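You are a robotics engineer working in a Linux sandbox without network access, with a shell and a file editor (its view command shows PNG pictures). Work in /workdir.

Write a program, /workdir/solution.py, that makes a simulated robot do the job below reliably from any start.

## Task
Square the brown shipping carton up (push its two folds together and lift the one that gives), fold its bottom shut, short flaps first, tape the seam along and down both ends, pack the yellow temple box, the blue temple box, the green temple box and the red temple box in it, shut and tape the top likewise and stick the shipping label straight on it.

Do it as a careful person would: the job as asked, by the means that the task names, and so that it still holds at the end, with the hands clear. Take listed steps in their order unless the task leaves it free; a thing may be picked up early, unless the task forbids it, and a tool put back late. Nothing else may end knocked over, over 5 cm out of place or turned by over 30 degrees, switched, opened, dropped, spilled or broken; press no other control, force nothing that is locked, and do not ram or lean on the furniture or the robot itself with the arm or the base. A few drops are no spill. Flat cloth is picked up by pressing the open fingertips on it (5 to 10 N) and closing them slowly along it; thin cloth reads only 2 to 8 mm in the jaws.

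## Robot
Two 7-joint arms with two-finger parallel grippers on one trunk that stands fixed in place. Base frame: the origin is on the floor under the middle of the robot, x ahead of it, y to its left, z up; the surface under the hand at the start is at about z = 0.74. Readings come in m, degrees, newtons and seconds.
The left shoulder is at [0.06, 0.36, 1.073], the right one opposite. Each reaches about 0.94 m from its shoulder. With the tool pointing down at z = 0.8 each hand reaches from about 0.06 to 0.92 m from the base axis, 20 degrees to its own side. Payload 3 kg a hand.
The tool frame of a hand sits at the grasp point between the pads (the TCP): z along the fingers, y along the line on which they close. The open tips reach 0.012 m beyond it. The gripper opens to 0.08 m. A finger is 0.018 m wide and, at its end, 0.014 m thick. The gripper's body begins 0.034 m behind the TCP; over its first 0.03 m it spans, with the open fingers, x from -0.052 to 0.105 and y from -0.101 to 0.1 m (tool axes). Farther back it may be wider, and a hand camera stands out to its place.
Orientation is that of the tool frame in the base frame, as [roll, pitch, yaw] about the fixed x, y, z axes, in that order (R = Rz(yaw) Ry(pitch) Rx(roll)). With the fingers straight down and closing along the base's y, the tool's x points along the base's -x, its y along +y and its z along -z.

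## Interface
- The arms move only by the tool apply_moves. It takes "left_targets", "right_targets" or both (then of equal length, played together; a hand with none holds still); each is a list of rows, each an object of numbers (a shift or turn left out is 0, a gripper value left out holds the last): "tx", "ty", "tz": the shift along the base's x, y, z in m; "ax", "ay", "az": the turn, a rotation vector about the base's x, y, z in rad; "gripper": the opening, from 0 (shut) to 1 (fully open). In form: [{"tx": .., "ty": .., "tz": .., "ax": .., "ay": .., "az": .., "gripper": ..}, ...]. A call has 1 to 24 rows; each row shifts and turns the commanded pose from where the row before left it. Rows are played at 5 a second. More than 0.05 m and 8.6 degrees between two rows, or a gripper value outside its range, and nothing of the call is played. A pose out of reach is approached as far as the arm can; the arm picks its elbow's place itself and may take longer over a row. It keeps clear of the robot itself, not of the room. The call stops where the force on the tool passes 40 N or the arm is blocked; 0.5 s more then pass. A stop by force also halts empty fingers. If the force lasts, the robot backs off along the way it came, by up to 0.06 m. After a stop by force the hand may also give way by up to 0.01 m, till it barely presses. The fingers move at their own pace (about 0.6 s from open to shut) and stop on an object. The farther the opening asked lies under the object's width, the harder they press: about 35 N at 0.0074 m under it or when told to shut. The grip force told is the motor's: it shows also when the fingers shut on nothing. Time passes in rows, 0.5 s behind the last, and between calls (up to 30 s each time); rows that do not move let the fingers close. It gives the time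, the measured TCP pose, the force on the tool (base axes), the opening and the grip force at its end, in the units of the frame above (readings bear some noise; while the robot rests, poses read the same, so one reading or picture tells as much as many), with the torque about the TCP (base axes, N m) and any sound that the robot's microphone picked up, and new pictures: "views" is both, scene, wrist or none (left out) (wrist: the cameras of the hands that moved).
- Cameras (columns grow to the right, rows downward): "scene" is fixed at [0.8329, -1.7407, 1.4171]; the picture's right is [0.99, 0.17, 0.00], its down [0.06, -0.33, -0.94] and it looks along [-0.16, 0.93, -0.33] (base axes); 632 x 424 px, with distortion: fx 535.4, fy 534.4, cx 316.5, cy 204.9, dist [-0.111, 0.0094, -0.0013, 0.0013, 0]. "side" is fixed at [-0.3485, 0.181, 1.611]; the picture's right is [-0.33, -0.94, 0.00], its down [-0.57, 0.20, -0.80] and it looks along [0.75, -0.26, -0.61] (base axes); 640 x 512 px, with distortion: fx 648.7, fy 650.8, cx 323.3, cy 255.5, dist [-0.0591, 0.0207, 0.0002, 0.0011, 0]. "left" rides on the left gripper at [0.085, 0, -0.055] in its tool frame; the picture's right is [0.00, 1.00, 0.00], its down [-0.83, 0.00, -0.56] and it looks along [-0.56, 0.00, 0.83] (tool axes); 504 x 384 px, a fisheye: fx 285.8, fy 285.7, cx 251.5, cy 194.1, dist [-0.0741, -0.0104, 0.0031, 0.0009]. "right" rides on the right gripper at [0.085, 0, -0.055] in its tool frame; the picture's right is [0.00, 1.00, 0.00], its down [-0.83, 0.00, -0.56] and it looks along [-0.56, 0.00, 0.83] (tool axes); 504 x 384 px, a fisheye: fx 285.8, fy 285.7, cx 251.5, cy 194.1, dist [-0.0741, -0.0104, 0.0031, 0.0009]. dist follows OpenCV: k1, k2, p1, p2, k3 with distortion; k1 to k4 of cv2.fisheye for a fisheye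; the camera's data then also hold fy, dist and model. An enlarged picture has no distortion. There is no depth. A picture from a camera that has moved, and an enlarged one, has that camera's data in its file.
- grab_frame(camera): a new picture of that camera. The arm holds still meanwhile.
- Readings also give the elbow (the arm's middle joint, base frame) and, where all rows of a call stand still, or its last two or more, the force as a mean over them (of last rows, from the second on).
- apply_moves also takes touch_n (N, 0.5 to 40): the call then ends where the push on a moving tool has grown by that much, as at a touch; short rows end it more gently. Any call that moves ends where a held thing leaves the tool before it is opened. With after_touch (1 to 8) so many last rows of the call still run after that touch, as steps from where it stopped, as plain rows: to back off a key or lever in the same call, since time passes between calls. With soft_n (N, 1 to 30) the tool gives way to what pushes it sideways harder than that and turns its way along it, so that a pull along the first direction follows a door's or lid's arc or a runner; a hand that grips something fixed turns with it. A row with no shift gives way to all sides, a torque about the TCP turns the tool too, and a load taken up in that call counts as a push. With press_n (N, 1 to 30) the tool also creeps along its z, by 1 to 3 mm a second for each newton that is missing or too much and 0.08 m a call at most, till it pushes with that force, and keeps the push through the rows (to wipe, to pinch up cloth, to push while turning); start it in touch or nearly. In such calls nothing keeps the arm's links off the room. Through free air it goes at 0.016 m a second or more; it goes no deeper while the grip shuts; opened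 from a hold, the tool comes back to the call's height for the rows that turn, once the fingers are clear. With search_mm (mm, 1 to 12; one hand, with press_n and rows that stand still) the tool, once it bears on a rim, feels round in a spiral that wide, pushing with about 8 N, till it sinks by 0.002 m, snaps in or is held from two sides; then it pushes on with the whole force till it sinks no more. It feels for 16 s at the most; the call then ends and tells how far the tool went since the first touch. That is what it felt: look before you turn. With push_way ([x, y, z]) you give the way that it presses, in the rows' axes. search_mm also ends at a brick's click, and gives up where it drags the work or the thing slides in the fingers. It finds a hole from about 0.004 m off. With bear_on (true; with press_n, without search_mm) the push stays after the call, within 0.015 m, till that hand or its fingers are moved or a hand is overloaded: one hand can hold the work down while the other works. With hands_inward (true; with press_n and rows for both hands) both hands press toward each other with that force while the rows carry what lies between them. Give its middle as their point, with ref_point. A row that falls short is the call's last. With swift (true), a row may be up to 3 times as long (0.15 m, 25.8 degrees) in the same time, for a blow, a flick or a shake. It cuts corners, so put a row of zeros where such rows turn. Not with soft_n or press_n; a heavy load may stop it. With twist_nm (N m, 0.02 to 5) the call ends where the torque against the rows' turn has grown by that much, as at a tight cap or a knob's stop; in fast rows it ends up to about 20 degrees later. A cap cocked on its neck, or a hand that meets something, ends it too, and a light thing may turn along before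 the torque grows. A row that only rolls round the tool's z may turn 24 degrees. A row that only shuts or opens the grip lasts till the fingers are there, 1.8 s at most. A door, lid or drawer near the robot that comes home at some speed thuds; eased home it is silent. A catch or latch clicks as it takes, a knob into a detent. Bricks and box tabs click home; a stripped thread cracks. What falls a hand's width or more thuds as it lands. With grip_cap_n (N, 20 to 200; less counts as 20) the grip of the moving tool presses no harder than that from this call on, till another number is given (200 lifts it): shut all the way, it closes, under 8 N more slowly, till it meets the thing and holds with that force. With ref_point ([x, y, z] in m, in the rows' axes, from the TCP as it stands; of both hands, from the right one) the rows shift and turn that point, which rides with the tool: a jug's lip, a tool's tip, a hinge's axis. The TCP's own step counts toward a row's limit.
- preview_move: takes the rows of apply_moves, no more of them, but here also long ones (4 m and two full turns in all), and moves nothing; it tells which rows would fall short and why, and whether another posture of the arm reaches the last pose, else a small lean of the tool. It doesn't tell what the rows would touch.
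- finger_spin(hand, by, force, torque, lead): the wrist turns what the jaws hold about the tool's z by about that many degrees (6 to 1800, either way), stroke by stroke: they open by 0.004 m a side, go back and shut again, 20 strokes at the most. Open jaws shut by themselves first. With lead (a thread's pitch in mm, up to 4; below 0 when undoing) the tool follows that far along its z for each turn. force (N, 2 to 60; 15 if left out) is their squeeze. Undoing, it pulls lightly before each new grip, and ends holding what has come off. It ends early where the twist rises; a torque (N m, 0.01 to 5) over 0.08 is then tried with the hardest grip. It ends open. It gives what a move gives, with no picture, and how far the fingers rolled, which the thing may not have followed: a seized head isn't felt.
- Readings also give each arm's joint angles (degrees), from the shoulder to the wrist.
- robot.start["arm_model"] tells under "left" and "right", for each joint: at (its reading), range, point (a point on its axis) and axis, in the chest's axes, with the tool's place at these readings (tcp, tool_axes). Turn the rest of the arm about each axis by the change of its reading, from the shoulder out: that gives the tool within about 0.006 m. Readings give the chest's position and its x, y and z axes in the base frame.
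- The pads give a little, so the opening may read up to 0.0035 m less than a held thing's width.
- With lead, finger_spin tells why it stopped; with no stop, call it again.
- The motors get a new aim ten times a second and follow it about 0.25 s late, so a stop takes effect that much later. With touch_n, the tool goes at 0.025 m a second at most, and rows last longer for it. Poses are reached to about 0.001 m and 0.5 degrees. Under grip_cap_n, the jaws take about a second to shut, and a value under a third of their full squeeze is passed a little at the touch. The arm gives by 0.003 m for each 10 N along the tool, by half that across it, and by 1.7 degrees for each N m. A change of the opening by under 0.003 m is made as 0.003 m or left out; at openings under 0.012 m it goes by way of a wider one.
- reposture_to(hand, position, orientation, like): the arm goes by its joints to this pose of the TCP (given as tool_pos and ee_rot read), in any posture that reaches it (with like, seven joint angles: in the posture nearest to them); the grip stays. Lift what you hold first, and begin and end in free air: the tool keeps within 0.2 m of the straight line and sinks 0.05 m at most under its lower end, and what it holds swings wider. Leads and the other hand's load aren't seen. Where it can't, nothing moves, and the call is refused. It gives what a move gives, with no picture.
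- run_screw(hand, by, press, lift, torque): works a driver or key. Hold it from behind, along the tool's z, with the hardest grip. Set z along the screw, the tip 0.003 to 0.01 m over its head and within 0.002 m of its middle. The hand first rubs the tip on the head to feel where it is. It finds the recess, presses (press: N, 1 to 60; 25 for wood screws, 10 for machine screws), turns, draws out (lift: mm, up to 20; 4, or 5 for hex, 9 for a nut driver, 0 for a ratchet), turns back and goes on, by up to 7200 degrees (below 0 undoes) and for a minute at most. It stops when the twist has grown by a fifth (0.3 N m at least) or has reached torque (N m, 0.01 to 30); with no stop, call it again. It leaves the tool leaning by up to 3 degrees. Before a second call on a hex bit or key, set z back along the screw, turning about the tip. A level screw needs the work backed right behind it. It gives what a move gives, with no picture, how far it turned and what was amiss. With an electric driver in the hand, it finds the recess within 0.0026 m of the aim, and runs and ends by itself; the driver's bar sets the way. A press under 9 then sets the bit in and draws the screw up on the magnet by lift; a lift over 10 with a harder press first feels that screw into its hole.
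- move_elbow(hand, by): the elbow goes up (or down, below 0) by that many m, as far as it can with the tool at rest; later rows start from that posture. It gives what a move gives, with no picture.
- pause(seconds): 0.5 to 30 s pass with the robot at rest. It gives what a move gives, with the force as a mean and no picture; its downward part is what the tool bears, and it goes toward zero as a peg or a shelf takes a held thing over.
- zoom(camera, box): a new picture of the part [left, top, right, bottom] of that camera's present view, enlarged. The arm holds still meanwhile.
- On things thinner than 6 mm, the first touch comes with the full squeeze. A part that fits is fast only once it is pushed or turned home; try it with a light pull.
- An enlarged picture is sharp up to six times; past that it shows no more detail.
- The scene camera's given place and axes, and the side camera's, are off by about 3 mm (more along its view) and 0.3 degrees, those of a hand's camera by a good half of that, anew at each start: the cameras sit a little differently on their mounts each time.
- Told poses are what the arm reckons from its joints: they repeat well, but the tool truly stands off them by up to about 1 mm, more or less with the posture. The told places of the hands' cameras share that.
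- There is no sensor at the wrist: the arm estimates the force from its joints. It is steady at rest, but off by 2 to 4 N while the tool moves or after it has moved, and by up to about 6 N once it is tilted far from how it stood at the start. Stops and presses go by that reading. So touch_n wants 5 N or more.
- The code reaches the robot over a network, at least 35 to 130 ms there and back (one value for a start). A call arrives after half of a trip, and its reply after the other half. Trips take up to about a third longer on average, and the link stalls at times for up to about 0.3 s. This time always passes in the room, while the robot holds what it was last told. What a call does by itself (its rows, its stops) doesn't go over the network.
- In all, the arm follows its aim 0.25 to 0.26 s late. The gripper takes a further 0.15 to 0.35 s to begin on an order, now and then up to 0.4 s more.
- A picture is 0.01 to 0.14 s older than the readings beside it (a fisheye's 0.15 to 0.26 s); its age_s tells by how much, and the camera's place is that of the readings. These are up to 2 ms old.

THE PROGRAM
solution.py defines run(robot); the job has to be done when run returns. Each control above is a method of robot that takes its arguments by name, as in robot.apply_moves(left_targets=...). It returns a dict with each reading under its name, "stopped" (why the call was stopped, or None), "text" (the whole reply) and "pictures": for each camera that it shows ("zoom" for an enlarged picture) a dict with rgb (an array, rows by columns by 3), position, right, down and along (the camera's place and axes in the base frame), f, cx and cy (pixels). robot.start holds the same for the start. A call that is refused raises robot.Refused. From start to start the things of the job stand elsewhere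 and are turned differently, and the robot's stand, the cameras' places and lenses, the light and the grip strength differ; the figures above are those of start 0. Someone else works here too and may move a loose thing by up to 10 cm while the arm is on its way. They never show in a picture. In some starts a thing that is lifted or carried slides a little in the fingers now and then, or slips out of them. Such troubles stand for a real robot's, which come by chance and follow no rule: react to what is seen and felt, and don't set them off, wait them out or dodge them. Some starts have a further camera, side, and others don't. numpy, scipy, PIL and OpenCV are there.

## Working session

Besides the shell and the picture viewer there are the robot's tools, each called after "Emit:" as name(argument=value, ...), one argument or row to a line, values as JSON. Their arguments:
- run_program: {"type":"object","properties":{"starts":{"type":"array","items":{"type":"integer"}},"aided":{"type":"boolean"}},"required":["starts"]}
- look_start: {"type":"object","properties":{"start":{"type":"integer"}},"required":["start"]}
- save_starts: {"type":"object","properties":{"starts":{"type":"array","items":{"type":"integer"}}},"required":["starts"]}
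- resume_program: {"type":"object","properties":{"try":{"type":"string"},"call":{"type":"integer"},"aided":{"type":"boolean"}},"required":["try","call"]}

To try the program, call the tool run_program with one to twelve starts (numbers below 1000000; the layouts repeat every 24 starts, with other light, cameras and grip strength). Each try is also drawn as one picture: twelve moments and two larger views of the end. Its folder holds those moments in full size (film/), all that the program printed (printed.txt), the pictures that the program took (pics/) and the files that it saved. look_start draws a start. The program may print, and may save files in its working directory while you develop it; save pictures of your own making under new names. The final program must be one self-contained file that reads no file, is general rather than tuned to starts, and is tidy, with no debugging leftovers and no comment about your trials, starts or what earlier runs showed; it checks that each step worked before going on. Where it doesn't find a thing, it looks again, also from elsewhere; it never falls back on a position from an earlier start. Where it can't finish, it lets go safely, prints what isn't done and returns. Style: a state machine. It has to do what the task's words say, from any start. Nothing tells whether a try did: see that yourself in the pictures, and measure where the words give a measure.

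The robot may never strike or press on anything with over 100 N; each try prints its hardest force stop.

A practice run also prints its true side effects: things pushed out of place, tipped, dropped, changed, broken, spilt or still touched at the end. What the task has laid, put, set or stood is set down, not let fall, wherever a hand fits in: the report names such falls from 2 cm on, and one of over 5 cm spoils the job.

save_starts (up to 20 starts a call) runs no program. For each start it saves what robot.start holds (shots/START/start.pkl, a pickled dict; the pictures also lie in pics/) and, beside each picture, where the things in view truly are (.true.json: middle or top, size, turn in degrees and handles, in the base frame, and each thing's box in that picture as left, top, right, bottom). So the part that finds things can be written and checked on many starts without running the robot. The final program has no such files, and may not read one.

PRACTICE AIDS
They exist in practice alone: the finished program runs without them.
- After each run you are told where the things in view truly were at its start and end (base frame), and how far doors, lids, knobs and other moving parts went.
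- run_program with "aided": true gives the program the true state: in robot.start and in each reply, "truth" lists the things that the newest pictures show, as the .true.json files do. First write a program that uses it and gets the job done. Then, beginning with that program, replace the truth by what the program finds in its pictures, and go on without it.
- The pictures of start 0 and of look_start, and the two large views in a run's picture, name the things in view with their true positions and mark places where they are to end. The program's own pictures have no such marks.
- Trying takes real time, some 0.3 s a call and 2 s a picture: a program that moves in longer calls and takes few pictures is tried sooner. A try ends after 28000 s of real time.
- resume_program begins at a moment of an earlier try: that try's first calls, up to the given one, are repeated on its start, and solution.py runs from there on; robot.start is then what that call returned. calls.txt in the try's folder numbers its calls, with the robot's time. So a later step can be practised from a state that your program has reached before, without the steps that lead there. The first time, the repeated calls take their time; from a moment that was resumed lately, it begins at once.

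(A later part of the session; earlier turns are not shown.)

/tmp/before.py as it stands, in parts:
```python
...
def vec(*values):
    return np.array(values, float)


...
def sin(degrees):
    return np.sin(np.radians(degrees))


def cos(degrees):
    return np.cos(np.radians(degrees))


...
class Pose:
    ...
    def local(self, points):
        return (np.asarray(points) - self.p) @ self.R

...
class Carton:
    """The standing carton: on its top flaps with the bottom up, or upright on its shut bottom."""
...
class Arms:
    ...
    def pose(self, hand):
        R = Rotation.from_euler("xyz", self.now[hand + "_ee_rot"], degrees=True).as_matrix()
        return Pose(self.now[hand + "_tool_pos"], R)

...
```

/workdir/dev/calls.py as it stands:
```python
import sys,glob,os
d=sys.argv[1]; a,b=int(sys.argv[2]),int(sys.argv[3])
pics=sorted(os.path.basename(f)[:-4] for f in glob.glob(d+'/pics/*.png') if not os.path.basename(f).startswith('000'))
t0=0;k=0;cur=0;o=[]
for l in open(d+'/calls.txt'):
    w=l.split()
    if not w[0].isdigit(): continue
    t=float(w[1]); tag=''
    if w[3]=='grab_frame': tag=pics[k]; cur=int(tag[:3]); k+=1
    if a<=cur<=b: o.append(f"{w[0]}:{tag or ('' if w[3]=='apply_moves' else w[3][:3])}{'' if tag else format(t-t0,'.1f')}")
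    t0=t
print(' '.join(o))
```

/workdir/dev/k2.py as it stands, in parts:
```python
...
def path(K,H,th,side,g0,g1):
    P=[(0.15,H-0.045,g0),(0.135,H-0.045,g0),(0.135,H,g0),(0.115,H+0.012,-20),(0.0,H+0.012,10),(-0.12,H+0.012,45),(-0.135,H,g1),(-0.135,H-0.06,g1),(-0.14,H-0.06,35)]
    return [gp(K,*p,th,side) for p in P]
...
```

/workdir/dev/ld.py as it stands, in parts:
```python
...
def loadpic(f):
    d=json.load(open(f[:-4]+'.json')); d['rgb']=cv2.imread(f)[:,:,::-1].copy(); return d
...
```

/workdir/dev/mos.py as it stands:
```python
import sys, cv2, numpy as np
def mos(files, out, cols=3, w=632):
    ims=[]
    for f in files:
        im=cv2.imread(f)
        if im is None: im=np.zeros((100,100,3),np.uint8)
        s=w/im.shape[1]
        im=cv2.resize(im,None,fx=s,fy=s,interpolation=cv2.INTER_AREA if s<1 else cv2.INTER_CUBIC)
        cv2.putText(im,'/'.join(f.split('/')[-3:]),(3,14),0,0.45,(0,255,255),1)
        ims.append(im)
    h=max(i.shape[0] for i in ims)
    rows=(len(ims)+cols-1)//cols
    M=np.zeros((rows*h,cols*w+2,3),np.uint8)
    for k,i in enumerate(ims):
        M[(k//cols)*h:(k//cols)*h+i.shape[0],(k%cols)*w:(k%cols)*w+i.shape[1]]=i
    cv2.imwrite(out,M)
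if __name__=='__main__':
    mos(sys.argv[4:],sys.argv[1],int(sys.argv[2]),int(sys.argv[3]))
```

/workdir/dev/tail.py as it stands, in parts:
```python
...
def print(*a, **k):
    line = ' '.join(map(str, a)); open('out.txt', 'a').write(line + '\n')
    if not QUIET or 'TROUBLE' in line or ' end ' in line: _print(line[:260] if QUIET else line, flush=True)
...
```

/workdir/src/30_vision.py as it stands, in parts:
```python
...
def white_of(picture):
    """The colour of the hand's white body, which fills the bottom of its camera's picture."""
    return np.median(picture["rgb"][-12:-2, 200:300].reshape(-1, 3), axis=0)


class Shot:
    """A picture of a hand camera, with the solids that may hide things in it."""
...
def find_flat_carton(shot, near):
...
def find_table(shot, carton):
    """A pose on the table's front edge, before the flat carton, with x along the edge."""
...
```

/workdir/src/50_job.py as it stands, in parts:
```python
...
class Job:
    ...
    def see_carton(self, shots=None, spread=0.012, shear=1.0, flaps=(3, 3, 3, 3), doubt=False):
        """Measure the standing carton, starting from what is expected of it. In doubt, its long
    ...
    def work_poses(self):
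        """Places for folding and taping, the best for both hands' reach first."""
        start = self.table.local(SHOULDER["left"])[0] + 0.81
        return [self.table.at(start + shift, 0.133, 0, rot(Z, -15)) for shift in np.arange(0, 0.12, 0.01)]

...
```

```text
truly, at the start (base frame, m): brown shipping carton middle [0.645, -0.168, 0.742], turned -45.0 degrees; yellow temple box middle [0.457, -0.094, 0.757], turned 47.0 degrees; brown shipping carton inside top [0.613, -0.2, 0.828], turned -45.0 degrees; blue temple box middle [0.349, -0.054, 0.757], turned -92.0 degrees; green temple box middle [0.564, 0.012, 0.757], turned 46.0 degrees; red temple box middle [0.507, 0.068, 0.757], turned 43.0 degrees; shipping label middle [0.634, 0.139, 0.815], turned -45.0 degrees; brown shipping carton front bottom flap middle [0.578, -0.235, 0.742], turned to 0.0 degrees (shut 90.0, open 0.0); brown shipping carton left bottom flap middle [0.556, -0.207, 0.749], turned to 0.0 degrees (shut 90.0, open 0.0); brown shipping carton back bottom flap middle [0.699, -0.355, 0.752], turned to 0.0 degrees (shut 90.0, open 0.0); brown shipping carton left wall middle [0.62, -0.144, 0.749], turned to 2.0 degrees (shut 90.0, open 0.0); brown shipping carton right bottom flap middle [0.726, -0.377, 0.745], turned to -0.0 degrees (shut 90.0, open 0.0); brown shipping carton back wall middle [0.765, -0.289, 0.752], turned to 178.0 degrees (shut 90.0, open 0.0); brown shipping carton right wall middle [0.79, -0.314, 0.745], turned to 2.0 degrees (shut 90.0, open 0.0); label feeder middle [0.653, 0.158, 0.777], turned -45.0 degrees; brown shipping carton left top flap middle [0.684, -0.08, 0.749], turned to 0.0 degrees (shut 90.0, open 0.0)
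truly, at the end (base frame, m): brown shipping carton middle [0.697, -0.179, 0.792], turned -60.0 degrees; yellow temple box middle [0.587, -0.137, 0.764], turned 35.0 degrees; brown shipping carton inside top [0.622, -0.223, 0.748], turned -60.0 degrees; blue temple box middle [0.683, -0.302, 0.764], turned -150.0 degrees; green temple box middle [0.663, -0.265, 0.764], turned -150.0 degrees; red temple box middle [0.631, -0.206, 0.762], turned 31.0 degrees; shipping label middle [0.67, -0.215, 0.845], turned 32.0 degrees; brown shipping carton back top flap middle [0.587, -0.25, 0.843], turned to 90.0 degrees (shut 90.0, open 0.0); brown shipping carton right top flap middle [0.661, -0.294, 0.839], turned to 89.9 degrees (shut 90.0, open 0.0); brown shipping carton back wall middle [0.55, -0.272, 0.792], turned to 92.3 degrees (shut 90.0, open 0.0); brown shipping carton right wall middle [0.684, -0.331, 0.792], turned to 87.7 degrees (shut 90.0, open 0.0); brown shipping carton front top flap middle [0.659, -0.201, 0.843], turned to 90.1 degrees (shut 90.0, open 0.0)
truly, parts that move: brown shipping carton front bottom flap turns from 90 (shut) to 0 (open) degrees: 0 at the start, -1.5 to 90.3 on the way, 90 at the end; brown shipping carton left bottom flap turns from 90 (shut) to 0 (open) degrees: 0 at the start, -0.1 to 130.3 on the way, 89.7 at the end; brown shipping carton back bottom flap turns from 90 (shut) to 0 (open) degrees: 0 at the start, -5.3 to 90.3 on the way, 90 at the end; brown shipping carton left wall turns from 90 (shut) to 0 (open) degrees: 2 at the start, 2 to 131.9 on the way, 87.7 at the end; brown shipping carton right bottom flap turns from 90 (shut) to 0 (open) degrees: -0 at the start, -0.2 to 131.4 on the way, 89.7 at the end;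 brown shipping carton back wall turns from 90 (shut) to 0 (open) degrees: 178 at the start, 48.1 to 178 on the way, 92.3 at the end; brown shipping carton right wall turns from 90 (shut) to 0 (open) degrees: 2 at the start, 2 to 131.9 on the way, 87.7 at the end; brown shipping carton left top flap turns from 90 (shut) to 0 (open) degrees: 0 at the start, -0.9 to 133.4 on the way, 89.9 at the end
place_box: stopped in row 4 (right hand): the held thing left the tool; the commanded pose is now the measured one
The carton is packed, taped and labelled.

start 227: the program ran to its end; ended at 1048 s after 514 calls; force stops 0; side effects: none; picture: runs/109_start227/film.png
truly, at the start (base frame, m): brown shipping carton middle [0.6, -0.248, 0.742], turned -35.0 degrees; yellow temple box middle [0.459, -0.131, 0.757], turned 36.0 degrees; brown shipping carton inside top [0.574, -0.285, 0.828], turned -35.0 degrees; blue temple box middle [0.405, -0.039, 0.757], turned 21.0 degrees; green temple box middle [0.549, 0.019, 0.757], turned 18.0 degrees; red temple box middle [0.708, -0.022, 0.757], turned -27.0 degrees; shipping label middle [0.628, 0.159, 0.815], turned -59.0 degrees; label feeder middle [0.651, 0.173, 0.777], turned -59.0 degrees; brown shipping carton left bottom flap middle [0.519, -0.301, 0.749], turned to 0.0 degrees (shut 90.0, open 0.0); brown shipping carton front bottom flap middle [0.546, -0.325, 0.742], turned to 0.0 degrees (shut 90.0, open 0.0); brown shipping carton left wall middle [0.571, -0.228, 0.749], turned to 2.0 degrees (shut 90.0, open 0.0); brown shipping carton left top flap middle [0.623, -0.155, 0.749], turned to 0.0 degrees (shut 90.0, open 0.0); brown shipping carton front top flap middle [0.654, -0.172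, 0.742], turned to 0.0 degrees (shut 90.0, open 0.0); brown shipping carton back bottom flap middle [0.684, -0.423, 0.752], turned to 0.0 degrees (shut 90.0, open 0.0); brown shipping carton back wall middle [0.739, -0.347, 0.752], turned to 178.0 degrees (shut 90.0, open 0.0); brown shipping carton right bottom flap middle [0.715, -0.44, 0.745], turned to -0.0 degrees (shut 90.0, open 0.0)
truly, at the end (base frame, m): brown shipping carton middle [0.684, -0.189, 0.792], turned -57.0 degrees; yellow temple box middle [0.57, -0.149, 0.764], turned 35.0 degrees; brown shipping carton inside top [0.612, -0.237, 0.748], turned -57.0 degrees; blue temple box middle [0.671, -0.303, 0.764], turned 31.0 degrees; green temple box middle [0.595, -0.183, 0.764], turned 35.0 degrees; red temple box middle [0.633, -0.241, 0.76], turned 34.0 degrees; shipping label middle [0.658, -0.231, 0.845], turned 34.0 degrees; brown shipping carton back top flap middle [0.578, -0.266, 0.843], turned to 90.0 degrees (shut 90.0, open 0.0); brown shipping carton right top flap middle [0.655, -0.306, 0.839], turned to 89.9 degrees (shut 90.0, open 0.0); brown shipping carton back wall middle [0.542, -0.289, 0.792], turned to 92.0 degrees (shut 90.0, open 0.0); brown shipping carton right wall middle [0.68, -0.341, 0.792], turned to 88.0 degrees (shut 90.0, open 0.0); brown shipping carton front top flap middle [0.648, -0.213, 0.843], turned to 90.1 degrees (shut 90.0, open 0.0); brown shipping carton left top flap middle [0.571, -0.173, 0.839], turned to 89.9 degrees (shut 90.0, open 0.0)
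truly, parts that move: brown shipping carton left bottom flap turns from 90 (shut) to 0 (open) degrees: 0 at the start, -0.1 to 132.4 on the way, 89.7 at the end; brown shipping carton front bottom flap turns from 90 (shut) to 0 (open) degrees: 0 at the start, -1.5 to 90.3 on the way, 90 at the end; brown shipping carton left wall turns from 90 (shut) to 0 (open) degrees: 2 at the start, 2 to 131.8 on the way, 88 at the end; brown shipping carton left top flap turns from 90 (shut) to 0 (open) degrees: 0 at the start, -1.1 to 131.5 on the way, 89.9 at the end; brown shipping carton front top flap turns from 90 (shut) to 0 (open) degrees: 0 at the start, -4.8 to 90.3 on the way, 90.1 at the end; brown shipping carton back bottom flap turns from 90 (shut) to 0 (open) degrees: 0 at the start, -10 to 90.3 on the way, 90 at the end; brown shipping carton back wall turns from 90 (shut) to 0 (open) degrees: 178 at the start, 48.2 to 178 on the way, 92 at the end; brown shipping carton right bottom flap turns from 90 (shut) to 0 (open) degrees: -0 at the start, -0.2 to 131.2 on the way, 89.7 at the end
The carton is packed, taped and labelled.
```

```bash
cd /workdir
cat dev/tail.py
```

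```text
# ======== DEV ========
import pickle, os, glob, time, traceback, sys
np.set_printoptions(precision=3, suppress=True, linewidth=200)
_fit = fit; LOG = [0]
def fit(sights, model, *a, **k):
    r = _fit(sights, model, *a, **k); ims = []
    for v, w in sights:
        im = np.dstack([w * 100 + 128] * 3).astype(np.uint8); im[~v.shown] = (90, 60, 60)
        cs, _ = cv2.findContours(v.outline(model(r[0])), cv2.RETR_LIST, cv2.CHAIN_APPROX_NONE); cv2.drawContours(im, cs, -1, (0, 0, 255), 1)
        cv2.putText(im, f'{r[1]:.2f}', (5, 25), 0, 0.8, (0, 255, 255), 2); ims.append(im)
    LOG.append(r[1]); cv2.imwrite(f'fit_{D.n:03d}_{len(LOG):03d}.jpg', np.hstack(ims)); return r
class D: heard = ''; n = 0; truth = {}; job = None
class Proxy:
    def __init__(s, r): s._r = r; s.start = r.start; s.Refused = r.Refused
    def __getattr__(s, k):
        def f(**a):
            r = getattr(s._r, k)(**a); D.n += 1; D.heard += ' ' + (r.get('heard') or '')
            for t in r.get('truth') or []: D.truth[t['name'].replace('brown shipping ', '')] = dict(t, n=D.n)
            D.log.write(f"{D.n} {k} t={r.get('t')} " + ' '.join(f"{h[0]}{mm(r[h + '_tool_pos'])} F{mm(r[h + '_ft_force'], 1)} w{r[h + '_width'] * 1000:.1f} q{mm(r[h + '_joint angles'], 1)}" for h in SHOULDER if h + '_width' in r and (h + '_targets' in a or a.get('hand') == h)) + f" {r.get('heard') or ''} {r.get('stopped') or ''} {' '.join(l for l in r.get('text', '').splitlines() if 'out of reach' in l)} | {joints()} {cart() if D.job and D.job.carton else ''}\n"); D.log.flush()
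            return r
        return f
def mm(x, k=1000): return '[' + ' '.join(f'{a * k:.0f}' for a in x) + ']'
def joints():
    o = ''
    for n, t in sorted(D.truth.items()):
        if 'now' in t and abs(t['now']) > 1.5 and 'back wall' not in n and 'right wall' not in n and t['n'] >= D.n - 2:
            w = n.split()[1:]; o += {'back': 'K'}.get(w[0], w[0][0].upper()) + w[1][0] + f"{t['now']:.0f} "
    return o
def rep(tag='', hands=('left', 'right'), pic=None, jt=True):
    j = D.job; a = j.arms
    if pic: a.call('grab_frame', camera=pic)
    K = j.carton.pose if j.carton else j.flat or Pose()
    print(' ', D.n, tag, joints() if jt else '', ' '.join(f"{h[0]}{mm(K.local(a.pose(h).p))} F{mm(a.force(h) @ K.R, 1)} w{a.opening(h) * 1000:.0f} e{np.linalg.norm(a.pose(h).p - a.target[h].p) * 1000:.0f}" for h in hands), flush=True)
_see = Job.see_carton
def see(s, *a, **k):
    old = s.carton
    try: return _see(s, *a, **k)
    finally:
        c = s.carton; o = f"  {D.n} see d{mm(old.pose.local(c.pose.p)[:2])} y{c.pose.yaw:.1f} sh{c.shear:.0f} fl{mm(c.flaps, 1)} s{LOG[-1]:.2f}"
        t = D.truth.get('carton')
        if t and t['n'] >= D.n - 2:
            b = vec(cos(c.shear), sin(c.shear), 0) * SHORT / 2 + Y * BOARD / 2; p = c.pose.local(t['centre'])
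            o += f" err{mm((p - b * np.sign(p[1]))[:2])} {wrap(t['yaw'] - c.pose.yaw, 180):.1f} " + joints()
        print(o, flush=True)
Job.see_carton = see
_seel = Job.see_lying
def seel(s, *a, **k):
    old = s.flat
    try: return _seel(s, *a, **k)
    finally:
        t = D.truth.get('carton'); print(f"  {D.n} lying d{mm(old.local(s.flat.p)[:2])} sh{s.shear:.0f} s{LOG[-1]:.2f}", f"err{mm(s.flat.local(t['centre'])[:2])} {t['yaw'] - s.flat.yaw:.1f} " + joints() if t else '', flush=True)
Job.see_lying = seel
def dev_job(robot):
    D.log = open('log.txt', 'w'); robot = Proxy(robot); state = 'survey'
    if RESUME:
        D.n, state, d, ad = pickle.load(open(RESUME, 'rb'))
        def thaw(x):
            if isinstance(x, tuple) and len(x) == 3 and isinstance(x[0], str) and x[0] == 'obj':
                o = object.__new__(globals()[x[1]]); o.__dict__.update(thaw(x[2])); return o
            return {k: thaw(v) for k, v in x.items()} if isinstance(x, dict) else [thaw(v) for v in x] if isinstance(x, list) else x
        robot.start = dict(robot.start, pictures={h: {'rgb': np.ones((384, 504, 3))} for h in SHOULDER})
        job = Job(robot); job.__dict__.update(thaw(d)); now = job.arms.now; job.arms.__dict__.update(thaw(ad)); job.arms.now.update(now)
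    else: job = Job(robot)
    for h in SHOULDER:
        if np.linalg.norm(job.arms.pose(h).p - job.arms.target[h].p) > 0.02: job.arms.settle(h)
    D.job = job; return job, START or state
def save(job, state):
    def freeze(x):
        if isinstance(x, (Pose, Block, Carton)): return ('obj', type(x).__name__, freeze(x.__dict__))
        return {k: freeze(v) for k, v in x.items() if k not in ('pictures', 'truth')} if isinstance(x, dict) else [freeze(v) for v in x] if isinstance(x, list) else x
    pickle.dump((D.n, state, freeze({k: v for k, v in job.__dict__.items() if k != 'arms'}), freeze({k: v for k, v in job.arms.__dict__.items() if k != 'robot'})), open(f'st_{D.n:03d}_{state}.pkl', 'wb'))
QUIET = False; _print = print
def print(*a, **k):
    line = ' '.join(map(str, a)); open('out.txt', 'a').write(line + '\n')
    if not QUIET or 'TROUBLE' in line or ' end ' in line: _print(line[:260] if QUIET else line, flush=True)
def run(robot):
    job, state = dev_job(robot); t0 = time.time(); first = True; visits = collections.Counter()
    while state and hasattr(job, state) and (first or state != STOP):
        visits[state] += 1
        if visits[state] > (4 if RECOVERY.get(state) == state else 14): state = 'give_up'
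        save(job, state); print(D.n, state, f"t={job.arms.now['t']:.0f} real={time.time() - t0:.0f}", flush=True); first = False
        try: state = getattr(job, state)()
        except Trouble as e:
            print(D.n, 'TROUBLE', state, str(e)[:130], [f'{f.name}:{f.lineno}' for f in traceback.extract_tb(sys.exc_info()[2])[1:3]]); rep()
            state = RECOVERY.get(state, 'give_up')
    save(job, state); print(D.n, 'end', state, f"real={time.time() - t0:.0f}", job.to_do, {k: v for k, v in visits.items() if k in ('shift_box', 'take_gun', 'pick_box')})
def zoom_at(cam, P, half=60):
    sys.path.insert(0,'/workdir/dev'); import lib0
    a=D.job.arms; pic=a.call('grab_frame',camera=cam)['pictures'][cam] if cam not in D.__dict__ else getattr(D,cam); setattr(D,cam,pic) if cam in('scene','side') else None
    u,v=lib0.project(pic,P)[0]; H,W=pic['rgb'].shape[:2]; hv=half*H/W
    u=np.clip(u,half,W-half); v=np.clip(v,hv,H-hv); a.call('zoom',camera=cam,box=[int(u-half),int(v-hv),int(u+half),int(v+hv)])
_sg = Job.see_gun
def sg(s):
    g = _sg(s); t = D.truth.get('red tape gun'); h = s.gun_home
    print(f"  {D.n} gun y{g.yaw:.0f} moved{mm(s.table.R.T @ (g(GUN_MIDDLE) - h(GUN_MIDDLE)))} slack{slack('right', g @ GUN_GRIP) * 1000:.0f} s{LOG[-1]:.2f}", f"err{mm(g.local(t['handles'][0]))} {t['yaw'] - g.yaw:.0f}" if t and t['n'] >= D.n - 1 else '', flush=True); return g
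Job.see_gun = sg
_sh = Job.see_gun_in_hand
def sh(s):
    try: _sh(s)
    finally:
        g = s.arms.pose('right') @ s.grip.inverse(); t = D.truth.get('red tape gun')
        print(f"  {D.n} inhand d{mm(s.grip.p - GUN_GRIP.p)} piv{np.degrees(turn_between(GUN_GRIP, s.grip)[1]):.1f} s{LOG[-1]:.2f} w{s.arms.opening('right') * 1000:.1f} grip{s.arms.now['right_gripper_force']:.0f}", f"err h{mm(g.local(t['handles'][0]))} c{mm(g.local(t['centre']) - GUN_MIDDLE)}" if t and t['n'] >= D.n - 1 else '', flush=True)
Job.see_gun_in_hand = sh
def cart():
    c = D.job.carton; t = D.truth.get('carton')
    if not t or t['n'] < D.n - 2: return ''
    b = Y * (SHORT + BOARD) / 2; p = c.pose.local(t['centre'])
    return f"cart{mm((p - b * np.sign(p[1]))[:2])} {wrap(t['yaw'] - c.pose.yaw, 180):.1f}"
_lt = Job.lay_tape
def lt(s, *st):
    n = D.n; D.heard = ''
    try: return _lt(s, *st)
    finally:
        a = s.arms; K = s.carton.pose; r = s.grip.local(ROLLER)
        print(f"  {n}-{D.n} lay {st[0][0]*1000:.0f}..{st[-1][0]*1000:.0f} depth{s.depth*1000:.1f} w{a.opening('right')*1000:.1f} q{mm(a.joints('right'), 1)} {cart()} {''.join(w[0] for w in D.heard.split())}", flush=True)
Job.lay_tape = lt
_sb = Job.see_boxes
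def sb(s, reach):
    old = dict(getattr(D, 'boxes', {})); r = _sb(s, reach); o = ''; D.boxes = {**old, **{c: s.boxes[c].pose.p for c in r}}
    o += ''.join(f' MOVED {c}{mm(s.boxes[c].pose.p - old[c])}' for c in r if c in old and np.linalg.norm(s.boxes[c].pose.p - old[c]) > 0.015)
    for c in r:
        t = D.truth.get(c + ' temple box'); b = s.boxes[c]
        o += f" {c[0]}{'N' * int(b.high[2] > 0.04)}" + (f"{mm(b.pose.local(t['centre'])[:2])}{wrap(t['yaw'] - b.pose.yaw, 180):.0f}" if t and t['n'] >= D.n - 1 else '')
    print(f"  {D.n} boxes{o}", flush=True); return r
Job.see_boxes = sb
_hb = Job.see_held_box
def hb(s, shot, c):
    try: return _hb(s, shot, c)
    finally:
        t = D.truth.get(c + ' temple box'); h = s.held
        print(f"  {D.n} held c{mm(h.pose(0, 0, h.high[2] / 2))} tilt{np.degrees(np.arcsin(h.pose.R[0, 2])):.0f} s{LOG[-1]:.2f} w{s.arms.opening('right') * 1000:.0f}", f"true{mm(s.arms.pose('right').local(t['centre']))}" if t and t['n'] >= D.n - 1 else '', flush=True)
Job.see_held_box = hb
_li = Job.look_inside
def li(s):
    r = _li(s); K = s.carton.pose
    print(f"  {D.n} inside", ' '.join(c[0] + mm(v) for c, v in r.items()), '| true', ' '.join(f"{c[0]}{mm(K.local(t['centre']))}{wrap(t['yaw'] - K.yaw - 90, 180):.0f}" for c in r for t in [D.truth.get(c + ' temple box')] if t and t['n'] >= D.n - 1), flush=True); return r
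Job.look_inside = li
_ssl = Job.see_stuck_label
def ssl(s):
    r = _ssl(s); t = D.truth.get('shipping label'); K = s.carton.pose
    print(f"  {D.n} stuck {mm(K.local(r.p)[:2])} {wrap(r.yaw - K.yaw, 180):.1f} s{LOG[-1]:.2f}", f"true{mm(K.local(t['centre']))} {wrap(t['yaw'] - D.truth['carton']['yaw'], 90):.0f} tilt{t['tilt']}" if t else ''); return r
Job.see_stuck_label = ssl
_bl = bare_length
def bare_length(shots, c):
    r = _bl(shots, c); print(f"  {D.n} bare {r * 1000:.0f}"); return r
_bo = Job.bear_on
def bo(s, st):
    try: return _bo(s, st)
    finally:
        if st[1] == -90 or st[1] == 90: print(f"    {D.n} bear {st[0] * 1000:.0f} {lag(s, st)} d{s.depth * 1000:.1f}")
def lag(s, st):
    a = s.arms; r = s.grip.local(ROLLER); n = s.carton.pose.R @ vec(sin(st[1]), 0, cos(st[1]))
    return f"lag{(a.pose('right')(r) - a.target['right'](r)) @ n * 1000:.1f} F{a.force('right') @ n:.1f}"
Job.bear_on = bo
_sr = Job.set_roller
def sr(s, st, cant=0):
    old = Job.see_gun_in_hand
    def spy(s): print(f"    {D.n} free {lag(s, st)} cant{cant}"); return old(s)
    Job.see_gun_in_hand = spy
    try: return _sr(s, st, cant)
    finally: Job.see_gun_in_hand = old
Job.set_roller = sr
_carry = Job.carry
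def carry(s, *st):
    try: return _carry(s, *st)
    finally:
        A, turn, tilt = st[-1]; B = A.at(0, 0, 0, rot(X, turn)); t = D.truth.get('carton'); a = s.arms
        if t: 
            p = B.local(t['centre']); print(f"  {D.n} carried gap{s.gap*1000:.0f} skew{s.skew:.1f} N{(a.force('right') - a.force('left')) @ A.R[:, 0] / 2:.1f} F{mm(p)} lag{wrap(np.degrees(np.arctan2(p[2], p[1])) - np.degrees(np.arctan2(0.0228, 0.0868 * np.sign(p[1])))):.0f} n{t['n']}")
Job.carry = carry
_tg = Job.tow_gun
def tg(s, way):
    n = D.n
    try: return _tg(s, way)
    finally: print(f"  {n}-{D.n} tow {len(way)} from{mm(way[0].p)} to{mm(way[-1].p)} slack{slack('right', way[0]) * 1000:.0f}")
Job.tow_gun = tg
```

View /workdir/runs/109_start224/film.png

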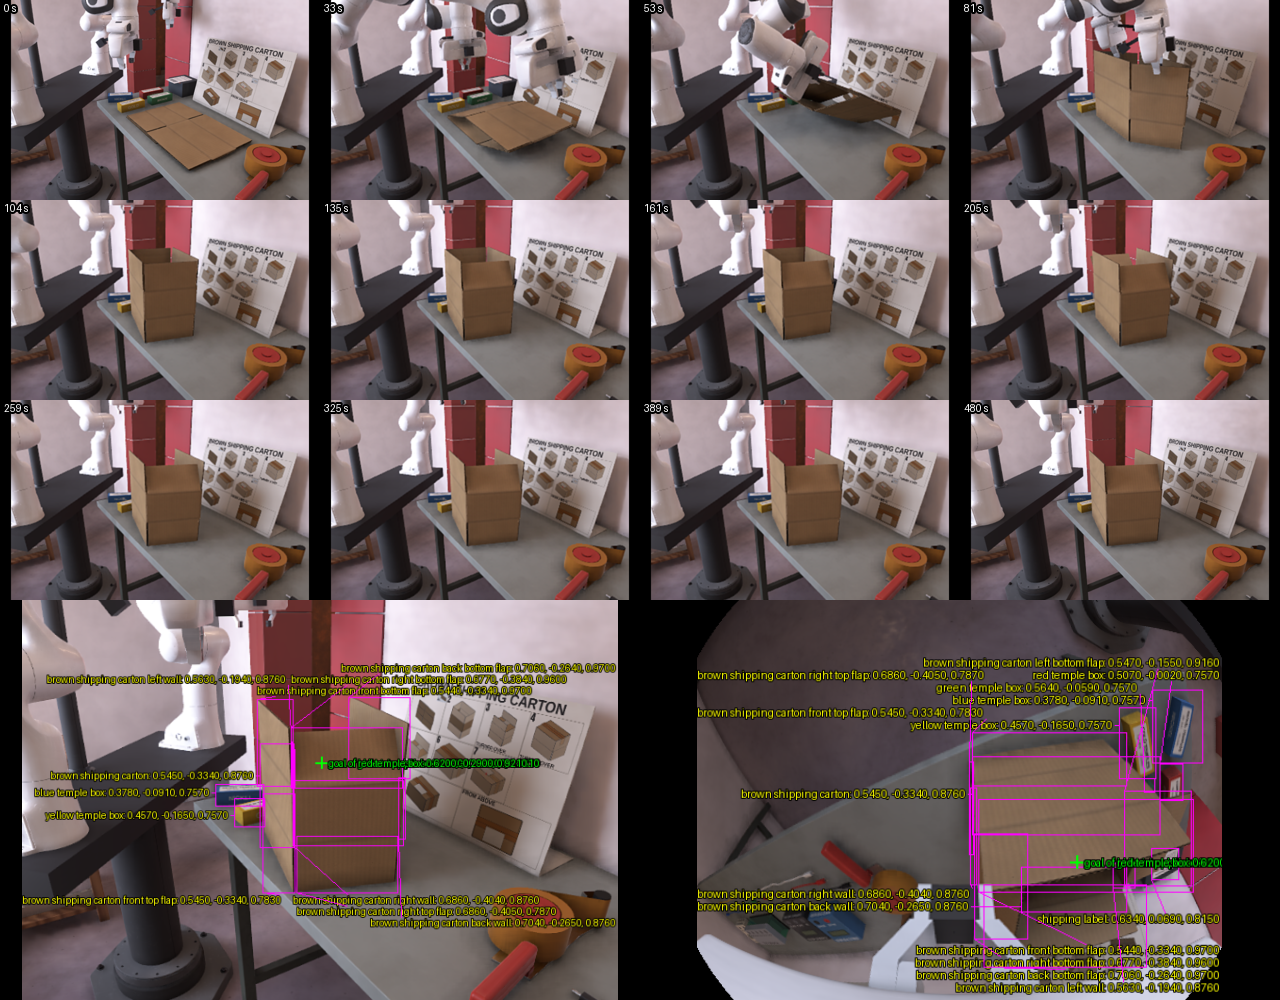

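```bash
cd /workdir; ls runs/109_start224/pics | grep png | head -30 | tr '\n' ' '; python3 dev/calls.py runs/109_start224 44 125; cat dev/ld.py dev/ins.py dev/ih.py
```

```text
000_left.png 000_right.png 000_scene.png 000_side.png 002_right.png 003_left.png 006_left.png 007_right.png 021_left.png 022_right.png 042_left.png 043_right.png 045_left.png 061_left.png 062_right.png 077_left.png 078_right.png 092_left.png 093_right.png 098_left.png 099_right.png 114_left.png 115_right.png 122_left.png 123_right.png 138_left.png 139_right.png 144_left.png 145_right.png 151_left.png 36:045_left 37:rep3.3 38:5.0 39:1.9 40:1.2 41:5.4 42:3.9 43:1.2 44:1.0 45:2.4 46:2.9 47:061_left 48:062_right 49:rep4.9 50:rep4.3 51:2.2 52:2.1 53:2.4 54:2.5 55:2.3 56:rep1.0 57:rep2.7 58:3.2 59:077_left 60:078_right 61:rep7.9 62:rep1.4 63:2.4 64:2.5 65:1.2 66:2.2 67:2.3 68:rep1.0 69:rep1.9 70:3.2 71:092_left 72:093_right 73:rep6.9 74:rep1.3 75:3.0 76:098_left 77:099_right 78:4.8 79:3.4 80:rep2.3 81:rep3.3 82:1.4 83:1.0 84:2.1 85:3.8 86:rep4.1 87:rep3.7 88:2.8 89:114_left 90:115_right 91:rep4.7 92:rep1.3 93:rep0.9 94:rep0.8 95:3.3 96:122_left 97:123_right 98:5.0 99:3.4 100:rep2.2 101:rep3.0 102:1.9 103:1.4 104:1.4 105:1.3 106:1.8 107:1.6 108:5.5 109:0.8
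"load the built sources without the dev tail; helpers to load pictures and states"
import glob,json,pickle,sys,os
sys.path.insert(0,'/workdir/dev')
exec(''.join(open(f).read() for f in sorted(glob.glob('/workdir/src/[1-9]*.py'))))
np.set_printoptions(precision=3,suppress=True,linewidth=200)
def loadpic(f):
    d=json.load(open(f[:-4]+'.json')); d['rgb']=cv2.imread(f)[:,:,::-1].copy(); return d
def loadshot(f,last_row=FINGER_ROW):
    run=os.path.dirname(f); cam=f[:-4].split('_')[-1]; st=sorted(glob.glob(run+'/../st_*.pkl'))[0]
    return Shot(loadpic(f),pickle.load(open(st,'rb'))[3]['white'][cam],[],last_row)
def thaw(x):
    if isinstance(x,tuple) and len(x)==3 and isinstance(x[0],str) and x[0]=='obj':
        o=object.__new__(globals()[x[1]]); o.__dict__.update(thaw(x[2])); return o
    return {k:thaw(v) for k,v in x.items()} if isinstance(x,dict) else [thaw(v) for v in x] if isinstance(x,list) else x
def loadjob(pat):
    n,state,d,ad=pickle.load(open(sorted(glob.glob(pat))[-1],'rb')); j=object.__new__(Job); j.__dict__.update(thaw(d))
    j.arms=object.__new__(Arms); j.arms.__dict__.update(thaw(ad)); return j
from ld import *
def white(run): return white_of(loadpic(run+'/pics/000_right.png'))
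def getshot(run,n,last=FINGER_ROW): return Shot(loadpic(f'{run}/pics/{n:03d}_right.png'),white(run),[],last)
def gather():
    out=[]
    for run in sorted(glob.glob('runs/0[6-9]*')):
        if int(run[5:8])<69 or not os.path.exists(run+'/pics/000_right.png'): continue
        for f in sorted(glob.glob(run+'/pics/*_right.json')):
            if 'true' in f: continue
            d=json.load(open(f))
            if 'along' not in d: continue
            if not (1.15<d['position'][2]<1.18 and d['along'][2]<-0.88): continue
            n=int(os.path.basename(f)[:3]); s=getshot(run,n)
            R=s.pose.R; tool=R@np.array([[0,1,0],[-.83,0,-.56],[-.56,0,.83]]); 
            rim=s.pose.p+tool@(0.24*vec(-sin(20),0,cos(20)))
            if abs(rim[2]-0.9288)>0.008: continue
            c=Carton(on_table(*rim[:2],bearing(-tool[:,0])-90),True)
            p=Patch(s,s.pose(np.array([[[0.0,0.03,0.1],[0.025,0.03,0.1],[-0.025,0.03,0.1],[0,0.015,0.1]]])))
            rgb=s.picture['rgb'][285:320,235:270].reshape(-1,3).mean(0)
            out.append((run,n,c.pose.p,c.pose.yaw))
    return out
if __name__=='__main__':
    o=gather(); print(len(o)); keep=[]
    for run,n,p,yaw in o:
        s=getshot(run,n); c=Carton(on_table(*p[:2],yaw),True)
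        sights=carton_sights([s],c.pose(0,0,0.07),0.26)
        sc=agreement(sights,corners_of(c.boards()))
        # held box: bright sticker and colour between the fingers
        v=Patch(s,s.pose(np.dstack(np.meshgrid(np.linspace(-0.035,0.035,40),np.linspace(0.0,0.018,8))+(np.full((8,40),0.1),))))
        held=max((v.evidence(k)>0.3).mean() for k in PACKING_ORDER)>0.08
        if not held and sc>-0.2: keep.append((run,n,p,yaw))
    print(len(keep)); pickle.dump(keep,open('/tmp/inside.pkl','wb'))
    print(collections.Counter(k[0][5:] for k in keep))
from ins import *
import multiprocessing as mp, re as _re
def picmap(run):
    pics=sorted(os.path.basename(f)[:-4] for f in glob.glob(run+'/pics/*.png') if not os.path.basename(f).startswith('000'))
    calls=[int(l.split()[0]) for l in open(run+'/calls.txt') if l.split() and l.split()[0].isdigit() and l.split()[3]=='grab_frame']
    return dict(zip(calls,pics))
def tool(s):
    R=s.pose.R@np.array([[0,1,0],[-.829,0,-.559],[-.559,0,.829]]); U,_,V=np.linalg.svd(R); R=U@V; return Pose(s.pose.p-R@CAMERA,R)
COLOURS['pink']=(-20,15,0.5)
def one(a):
    run,pic,line=a; shot=getshot(run,int(pic[:3]),BODY_ROW); ideal,pads=tool(shot)@GUN_GRIP.inverse(),GUN_GRIP.p
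    def seat(q): return ideal.at(*(pads + q[:3]), rot(Y, q[3]) @ rot(Z, q[4]), pads)
    view = View(shot, ideal(0.095, 0.015, 0.02), 0.07); o=[]
    for ev in (view.evidence('red'),np.maximum(view.evidence('red'),view.evidence('pink'))):
        found, score = fit([(view, ev)], lambda q: gun_red_shapes(seat(q)), np.zeros(5),(0.007, 0.001, 0.003, 3, 1), pull=vec(0, 30, 30, 0, 30), rounds=30)
        o+=[score,found[0]*1000,found[2]*1000,found[3]]
    return o,run,pic,line
if __name__=='__main__':
    jobs=[]
    for run in sorted(glob.glob('runs/105*')+glob.glob('runs/089*')+glob.glob('runs/080_start44')):
        m=picmap(run)
        for l in open(run+'/out.txt'):
            if ' inhand ' in l and int(l.split()[0]) in m: jobs.append((run,m[int(l.split()[0])],l.strip()[:100]))
    cv2.setNumThreads(1)
    with mp.Pool(os.cpu_count()) as p: R=p.map(one,jobs)
    A=np.array([r[0] for r in R]); print(len(A)); print(np.percentile(A,[0,2,10,50,90,98,100],axis=0))
    for r in sorted(R,key=lambda r:min(r[0][0],r[0][4]))[:8]: print(np.array(r[0]),*r[1:])
    print()
    for r in sorted(R,key=lambda r:-abs(r[0][3]-r[0][7]))[:10]: print(np.array(r[0]),*r[1:])
```

```bash
cd /workdir; P=runs/109_start224/pics; python3 dev/mos.py /tmp/m.png 3 504 $P/042_left.png $P/061_left.png $P/077_left.png $P/043_right.png $P/062_right.png $P/078_right.png $P/092_left.png $P/093_right.png $P/114_left.png
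```

```text
(no output)
```

View /tmp/m.png

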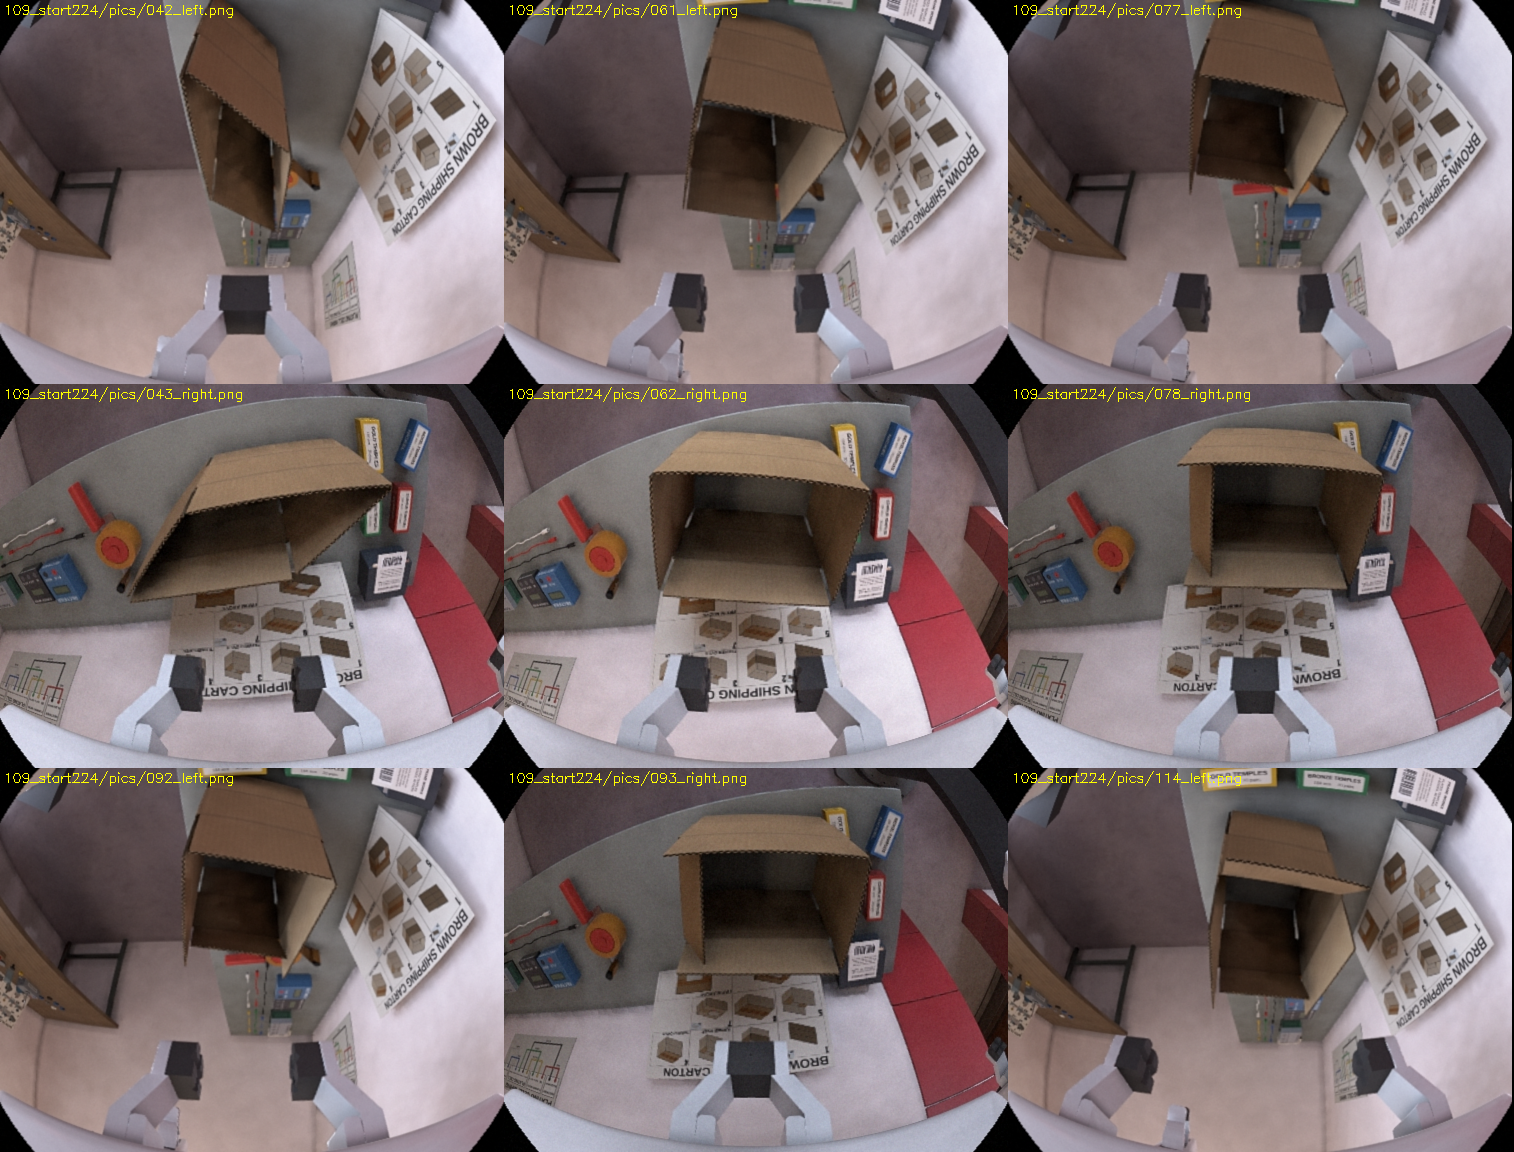

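```bash
cd /workdir; cat > /tmp/f224.py <<'E'
import sys; sys.path.insert(0,'/workdir/dev')
from ld import *
run='/workdir/runs/109_start224'
def sh(n,h): return Shot(loadpic(f'{run}/pics/{n:03d}_{h}.png'),white_of(loadpic(f'{run}/pics/000_{h}.png')))
j=object.__new__(Job)
s=sh(2,'right'); flat=find_flat_carton(s,s.pose.p); table=find_table(s,flat); j.table=table
print('table',table.p,table.yaw); print([ (w.p,w.yaw) for w in j.work_poses()[:3]])
c=Carton(j.work_poses()[0],False,88)
for n in (61,77,92,98,114):
    shots=[sh(n,'left'),sh(n+1,'right')]
    j.carton=c
    for k in range(2):
        try: c=j.see_carton(shots,0.03 if k==0 else 0.01,shear=4,flaps=(5,15,5,15))
        except Trouble as e: print(e)
    print(n,c.pose.p,round(c.pose.yaw,1),round(c.shear,1),c.flaps,table.local(c.pose.p))
    # where the camera was aimed = believed pose
    R=shots[1].pose.R@np.array([[0,1,0],[-.829,0,-.559],[-.559,0,.829]]); print('   aimed at',shots[1].pose.p+R@(0.42*vec(-sin(20),0,cos(20))))
E
python3 /tmp/f224.py; grep -h "see d" runs/107*/out.txt | awk 'NR<0'; for r in runs/107_start19[2-7] runs/107_start200; do grep -B1 -m1 "fold_short_flaps t=" $r/out.txt | head -1; done; grep -n "apply_moves" runs/107_start200/log.txt | sed -n 38,52p | cut -c1-170
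```

```text
table [ 0.521 -0.369  0.74 ] -45.26559301671307
[(array([ 0.593, -0.253,  0.74 ]), np.float64(-60.26559301671307)), (array([ 0.6 , -0.26,  0.74]), np.float64(-60.26559301671307)), (array([ 0.607, -0.267,  0.74 ]), np.float64(-60.26559301671307))]
61 [ 0.617 -0.278  0.74 ] -57.7 85.5 [-0.983  2.617  1.305  0.093] [0.003 0.132 0.   ]
   aimed at [ 0.615 -0.274  0.908]
77 [ 0.602 -0.266  0.74 ] -54.5 83.2 [-1.152 30.627  0.89   2.396] [-0.016  0.13   0.   ]
   aimed at [ 0.618 -0.276  0.928]
92 [ 0.597 -0.263  0.74 ] -52.7 83.8 [-1.063 32.437  1.129  1.645] [-0.022  0.128  0.   ]
   aimed at [ 0.604 -0.267  0.928]
98 [ 0.597 -0.263  0.74 ] -52.2 84.0 [-0.761 31.958  0.903  1.357] [-0.022  0.129  0.   ]
   aimed at [ 0.598 -0.263  0.907]
114 [ 0.654 -0.29   0.74 ] -50.5 82.6 [ -2.714  32.366   1.341 -52.522] [0.037 0.15  0.   ]
   aimed at [ 0.598 -0.262  0.878]
  49 see d[-2 0] y-59.6 sh87 fl[-0 1 1 1] s0.76
  49 see d[2 -0] y-58.2 sh86 fl[-1 1 1 1] s0.71
  49 see d[3 -0] y-58.4 sh87 fl[-1 1 1 1] s0.70
  48 see d[-3 3] y-59.2 sh87 fl[-0 0 1 2] s0.73
  48 see d[0 0] y-59.6 sh87 fl[-1 -0 0 0] s0.83
  48 see d[-1 1] y-58.7 sh88 fl[-0 0 1 4] s0.65
  49 see d[-6 3] y-59.8 sh86 fl[-0 -1 1 2] s0.76
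53:53 apply_moves t=114.1 r[684 -368 1022] F[0 -0 6] w0.0 q[-7 22 9 94 -9 74 -25]    |  
54:54 apply_moves t=116.7 r[654 -316 999] F[3 -0 6] w0.0 q[-4 18 11 103 -9 70 -20]    |  
55:55 apply_moves t=120.1 r[642 -295 938] F[1 -2 3] w0.0 q[-3 21 11 109 -10 62 -17]    |  
56:56 apply_moves t=123.5 r[653 -315 892] F[1 1 3] w0.0 q[-3 26 10 108 -11 57 -18]    |  
57:57 apply_moves t=125.0 r[652 -315 962] F[1 0 -0] w0.0 q[-4 21 10 106 -9 65 -19]    |  
58:58 apply_moves t=126.2 r[641 -296 1076] F[1 -1 -0] w0.0 q[-3 13 12 99 -7 79 -19]    |  
59:59 apply_moves t=129.2 l[443 -107 1217] F[2 -1 -1] w34.3 q[26 -7 24 113 1 49 5] r[530 -316 1240] F[2 0 -0] w0.0 q[-4 -19 7 115 5 80 -33]    |  
62:62 apply_moves t=135.5 l[300 260 1139] F[0 -1 -1] w34.3 q[22 -57 0 154 0 83 -23] r[568 -173 1053] F[0 -2 -2] w0.0 q[3 7 19 111 -4 74 -7]    |  
63:63 apply_moves t=137.5 r[568 -173 1022] F[-0 0 6] w0.0 q[3 9 19 113 -5 70 -6]    |  
64:64 apply_moves t=139.9 r[596 -221 999] F[2 -3 7] w0.0 q[0 12 16 112 -7 67 -11]    |  
65:65 apply_moves t=143.3 r[608 -242 937] F[3 -1 3] w0.0 q[-0 18 14 114 -9 60 -12]    |  
66:66 apply_moves t=146.7 r[597 -222 893] F[2 -2 3] w0.0 q[-1 22 17 117 -11 55 -7]    |  
67:67 apply_moves t=148.3 r[597 -221 962] F[1 -0 -0] w0.0 q[-2 15 18 114 -8 63 -10]    |  
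68:68 apply_moves t=149.4 r[609 -242 1077] F[1 -0 -1] w0.0 q[-3 9 17 104 -6 78 -14]    |  
69:69 apply_moves t=152.6 l[455 -130 1218] F[2 -1 -0] w34.3 q[26 -2 25 108 -2 50 8] r[542 -341 1240] F[2 -1 -0] w0.0 q[-8 -17 8 113 5 80 -36]    |  
```

```bash
cd /workdir; ls runs/109_start223/pics | grep png | tail -42 | head -22 | tr '\n' ' '; echo; python3 dev/calls.py runs/109_start223 170 260; echo; ls runs/109_start223/film
```

```text
198_left.png 199_right.png 201_right.png 203_right.png 213_right.png 215_right.png 217_right.png 223_left.png 224_right.png 226_right.png 228_right.png 230_right.png 236_left.png 237_right.png 239_right.png 241_right.png 243_right.png 248_left.png 249_right.png 252_right.png 254_right.png 256_right.png 
148:179_right 149:2.1 150:1.0 151:1.5 152:1.6 153:1.5 154:1.1 155:1.2 156:1.3 157:2.0 158:3.7 159:4.3 160:rep2.4 161:1.0 162:rep4.1 163:rep3.8 164:2.8 165:198_left 166:199_right 167:3.9 168:201_right 169:2.0 170:203_right 171:1.7 172:rep3.9 173:2.5 174:1.8 175:4.3 176:2.9 177:rep3.5 178:3.1 179:213_right 180:1.6 181:215_right 182:2.3 183:217_right 184:2.3 185:rep2.0 186:rep2.1 187:2.7 188:223_left 189:224_right 190:5.8 191:226_right 192:1.5 193:228_right 194:2.2 195:230_right 196:1.8 197:rep2.0 198:rep2.0 199:2.7 200:236_left 201:237_right 202:5.3 203:239_right 204:1.7 205:241_right 206:2.1 207:243_right 208:1.6 209:rep2.0 210:rep2.0 211:2.7 212:248_left 213:249_right 214:5.4 215:252_right 216:1.7 217:254_right 218:2.2 219:256_right 220:1.6 221:rep2.0 222:rep2.1 223:2.7

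00_0s.png
01_33s.png
02_52s.png
03_78s.png
04_107s.png
05_136s.png
06_168s.png
07_215s.png
08_271s.png
09_343s.png
10_407s.png
11_487s.png
```

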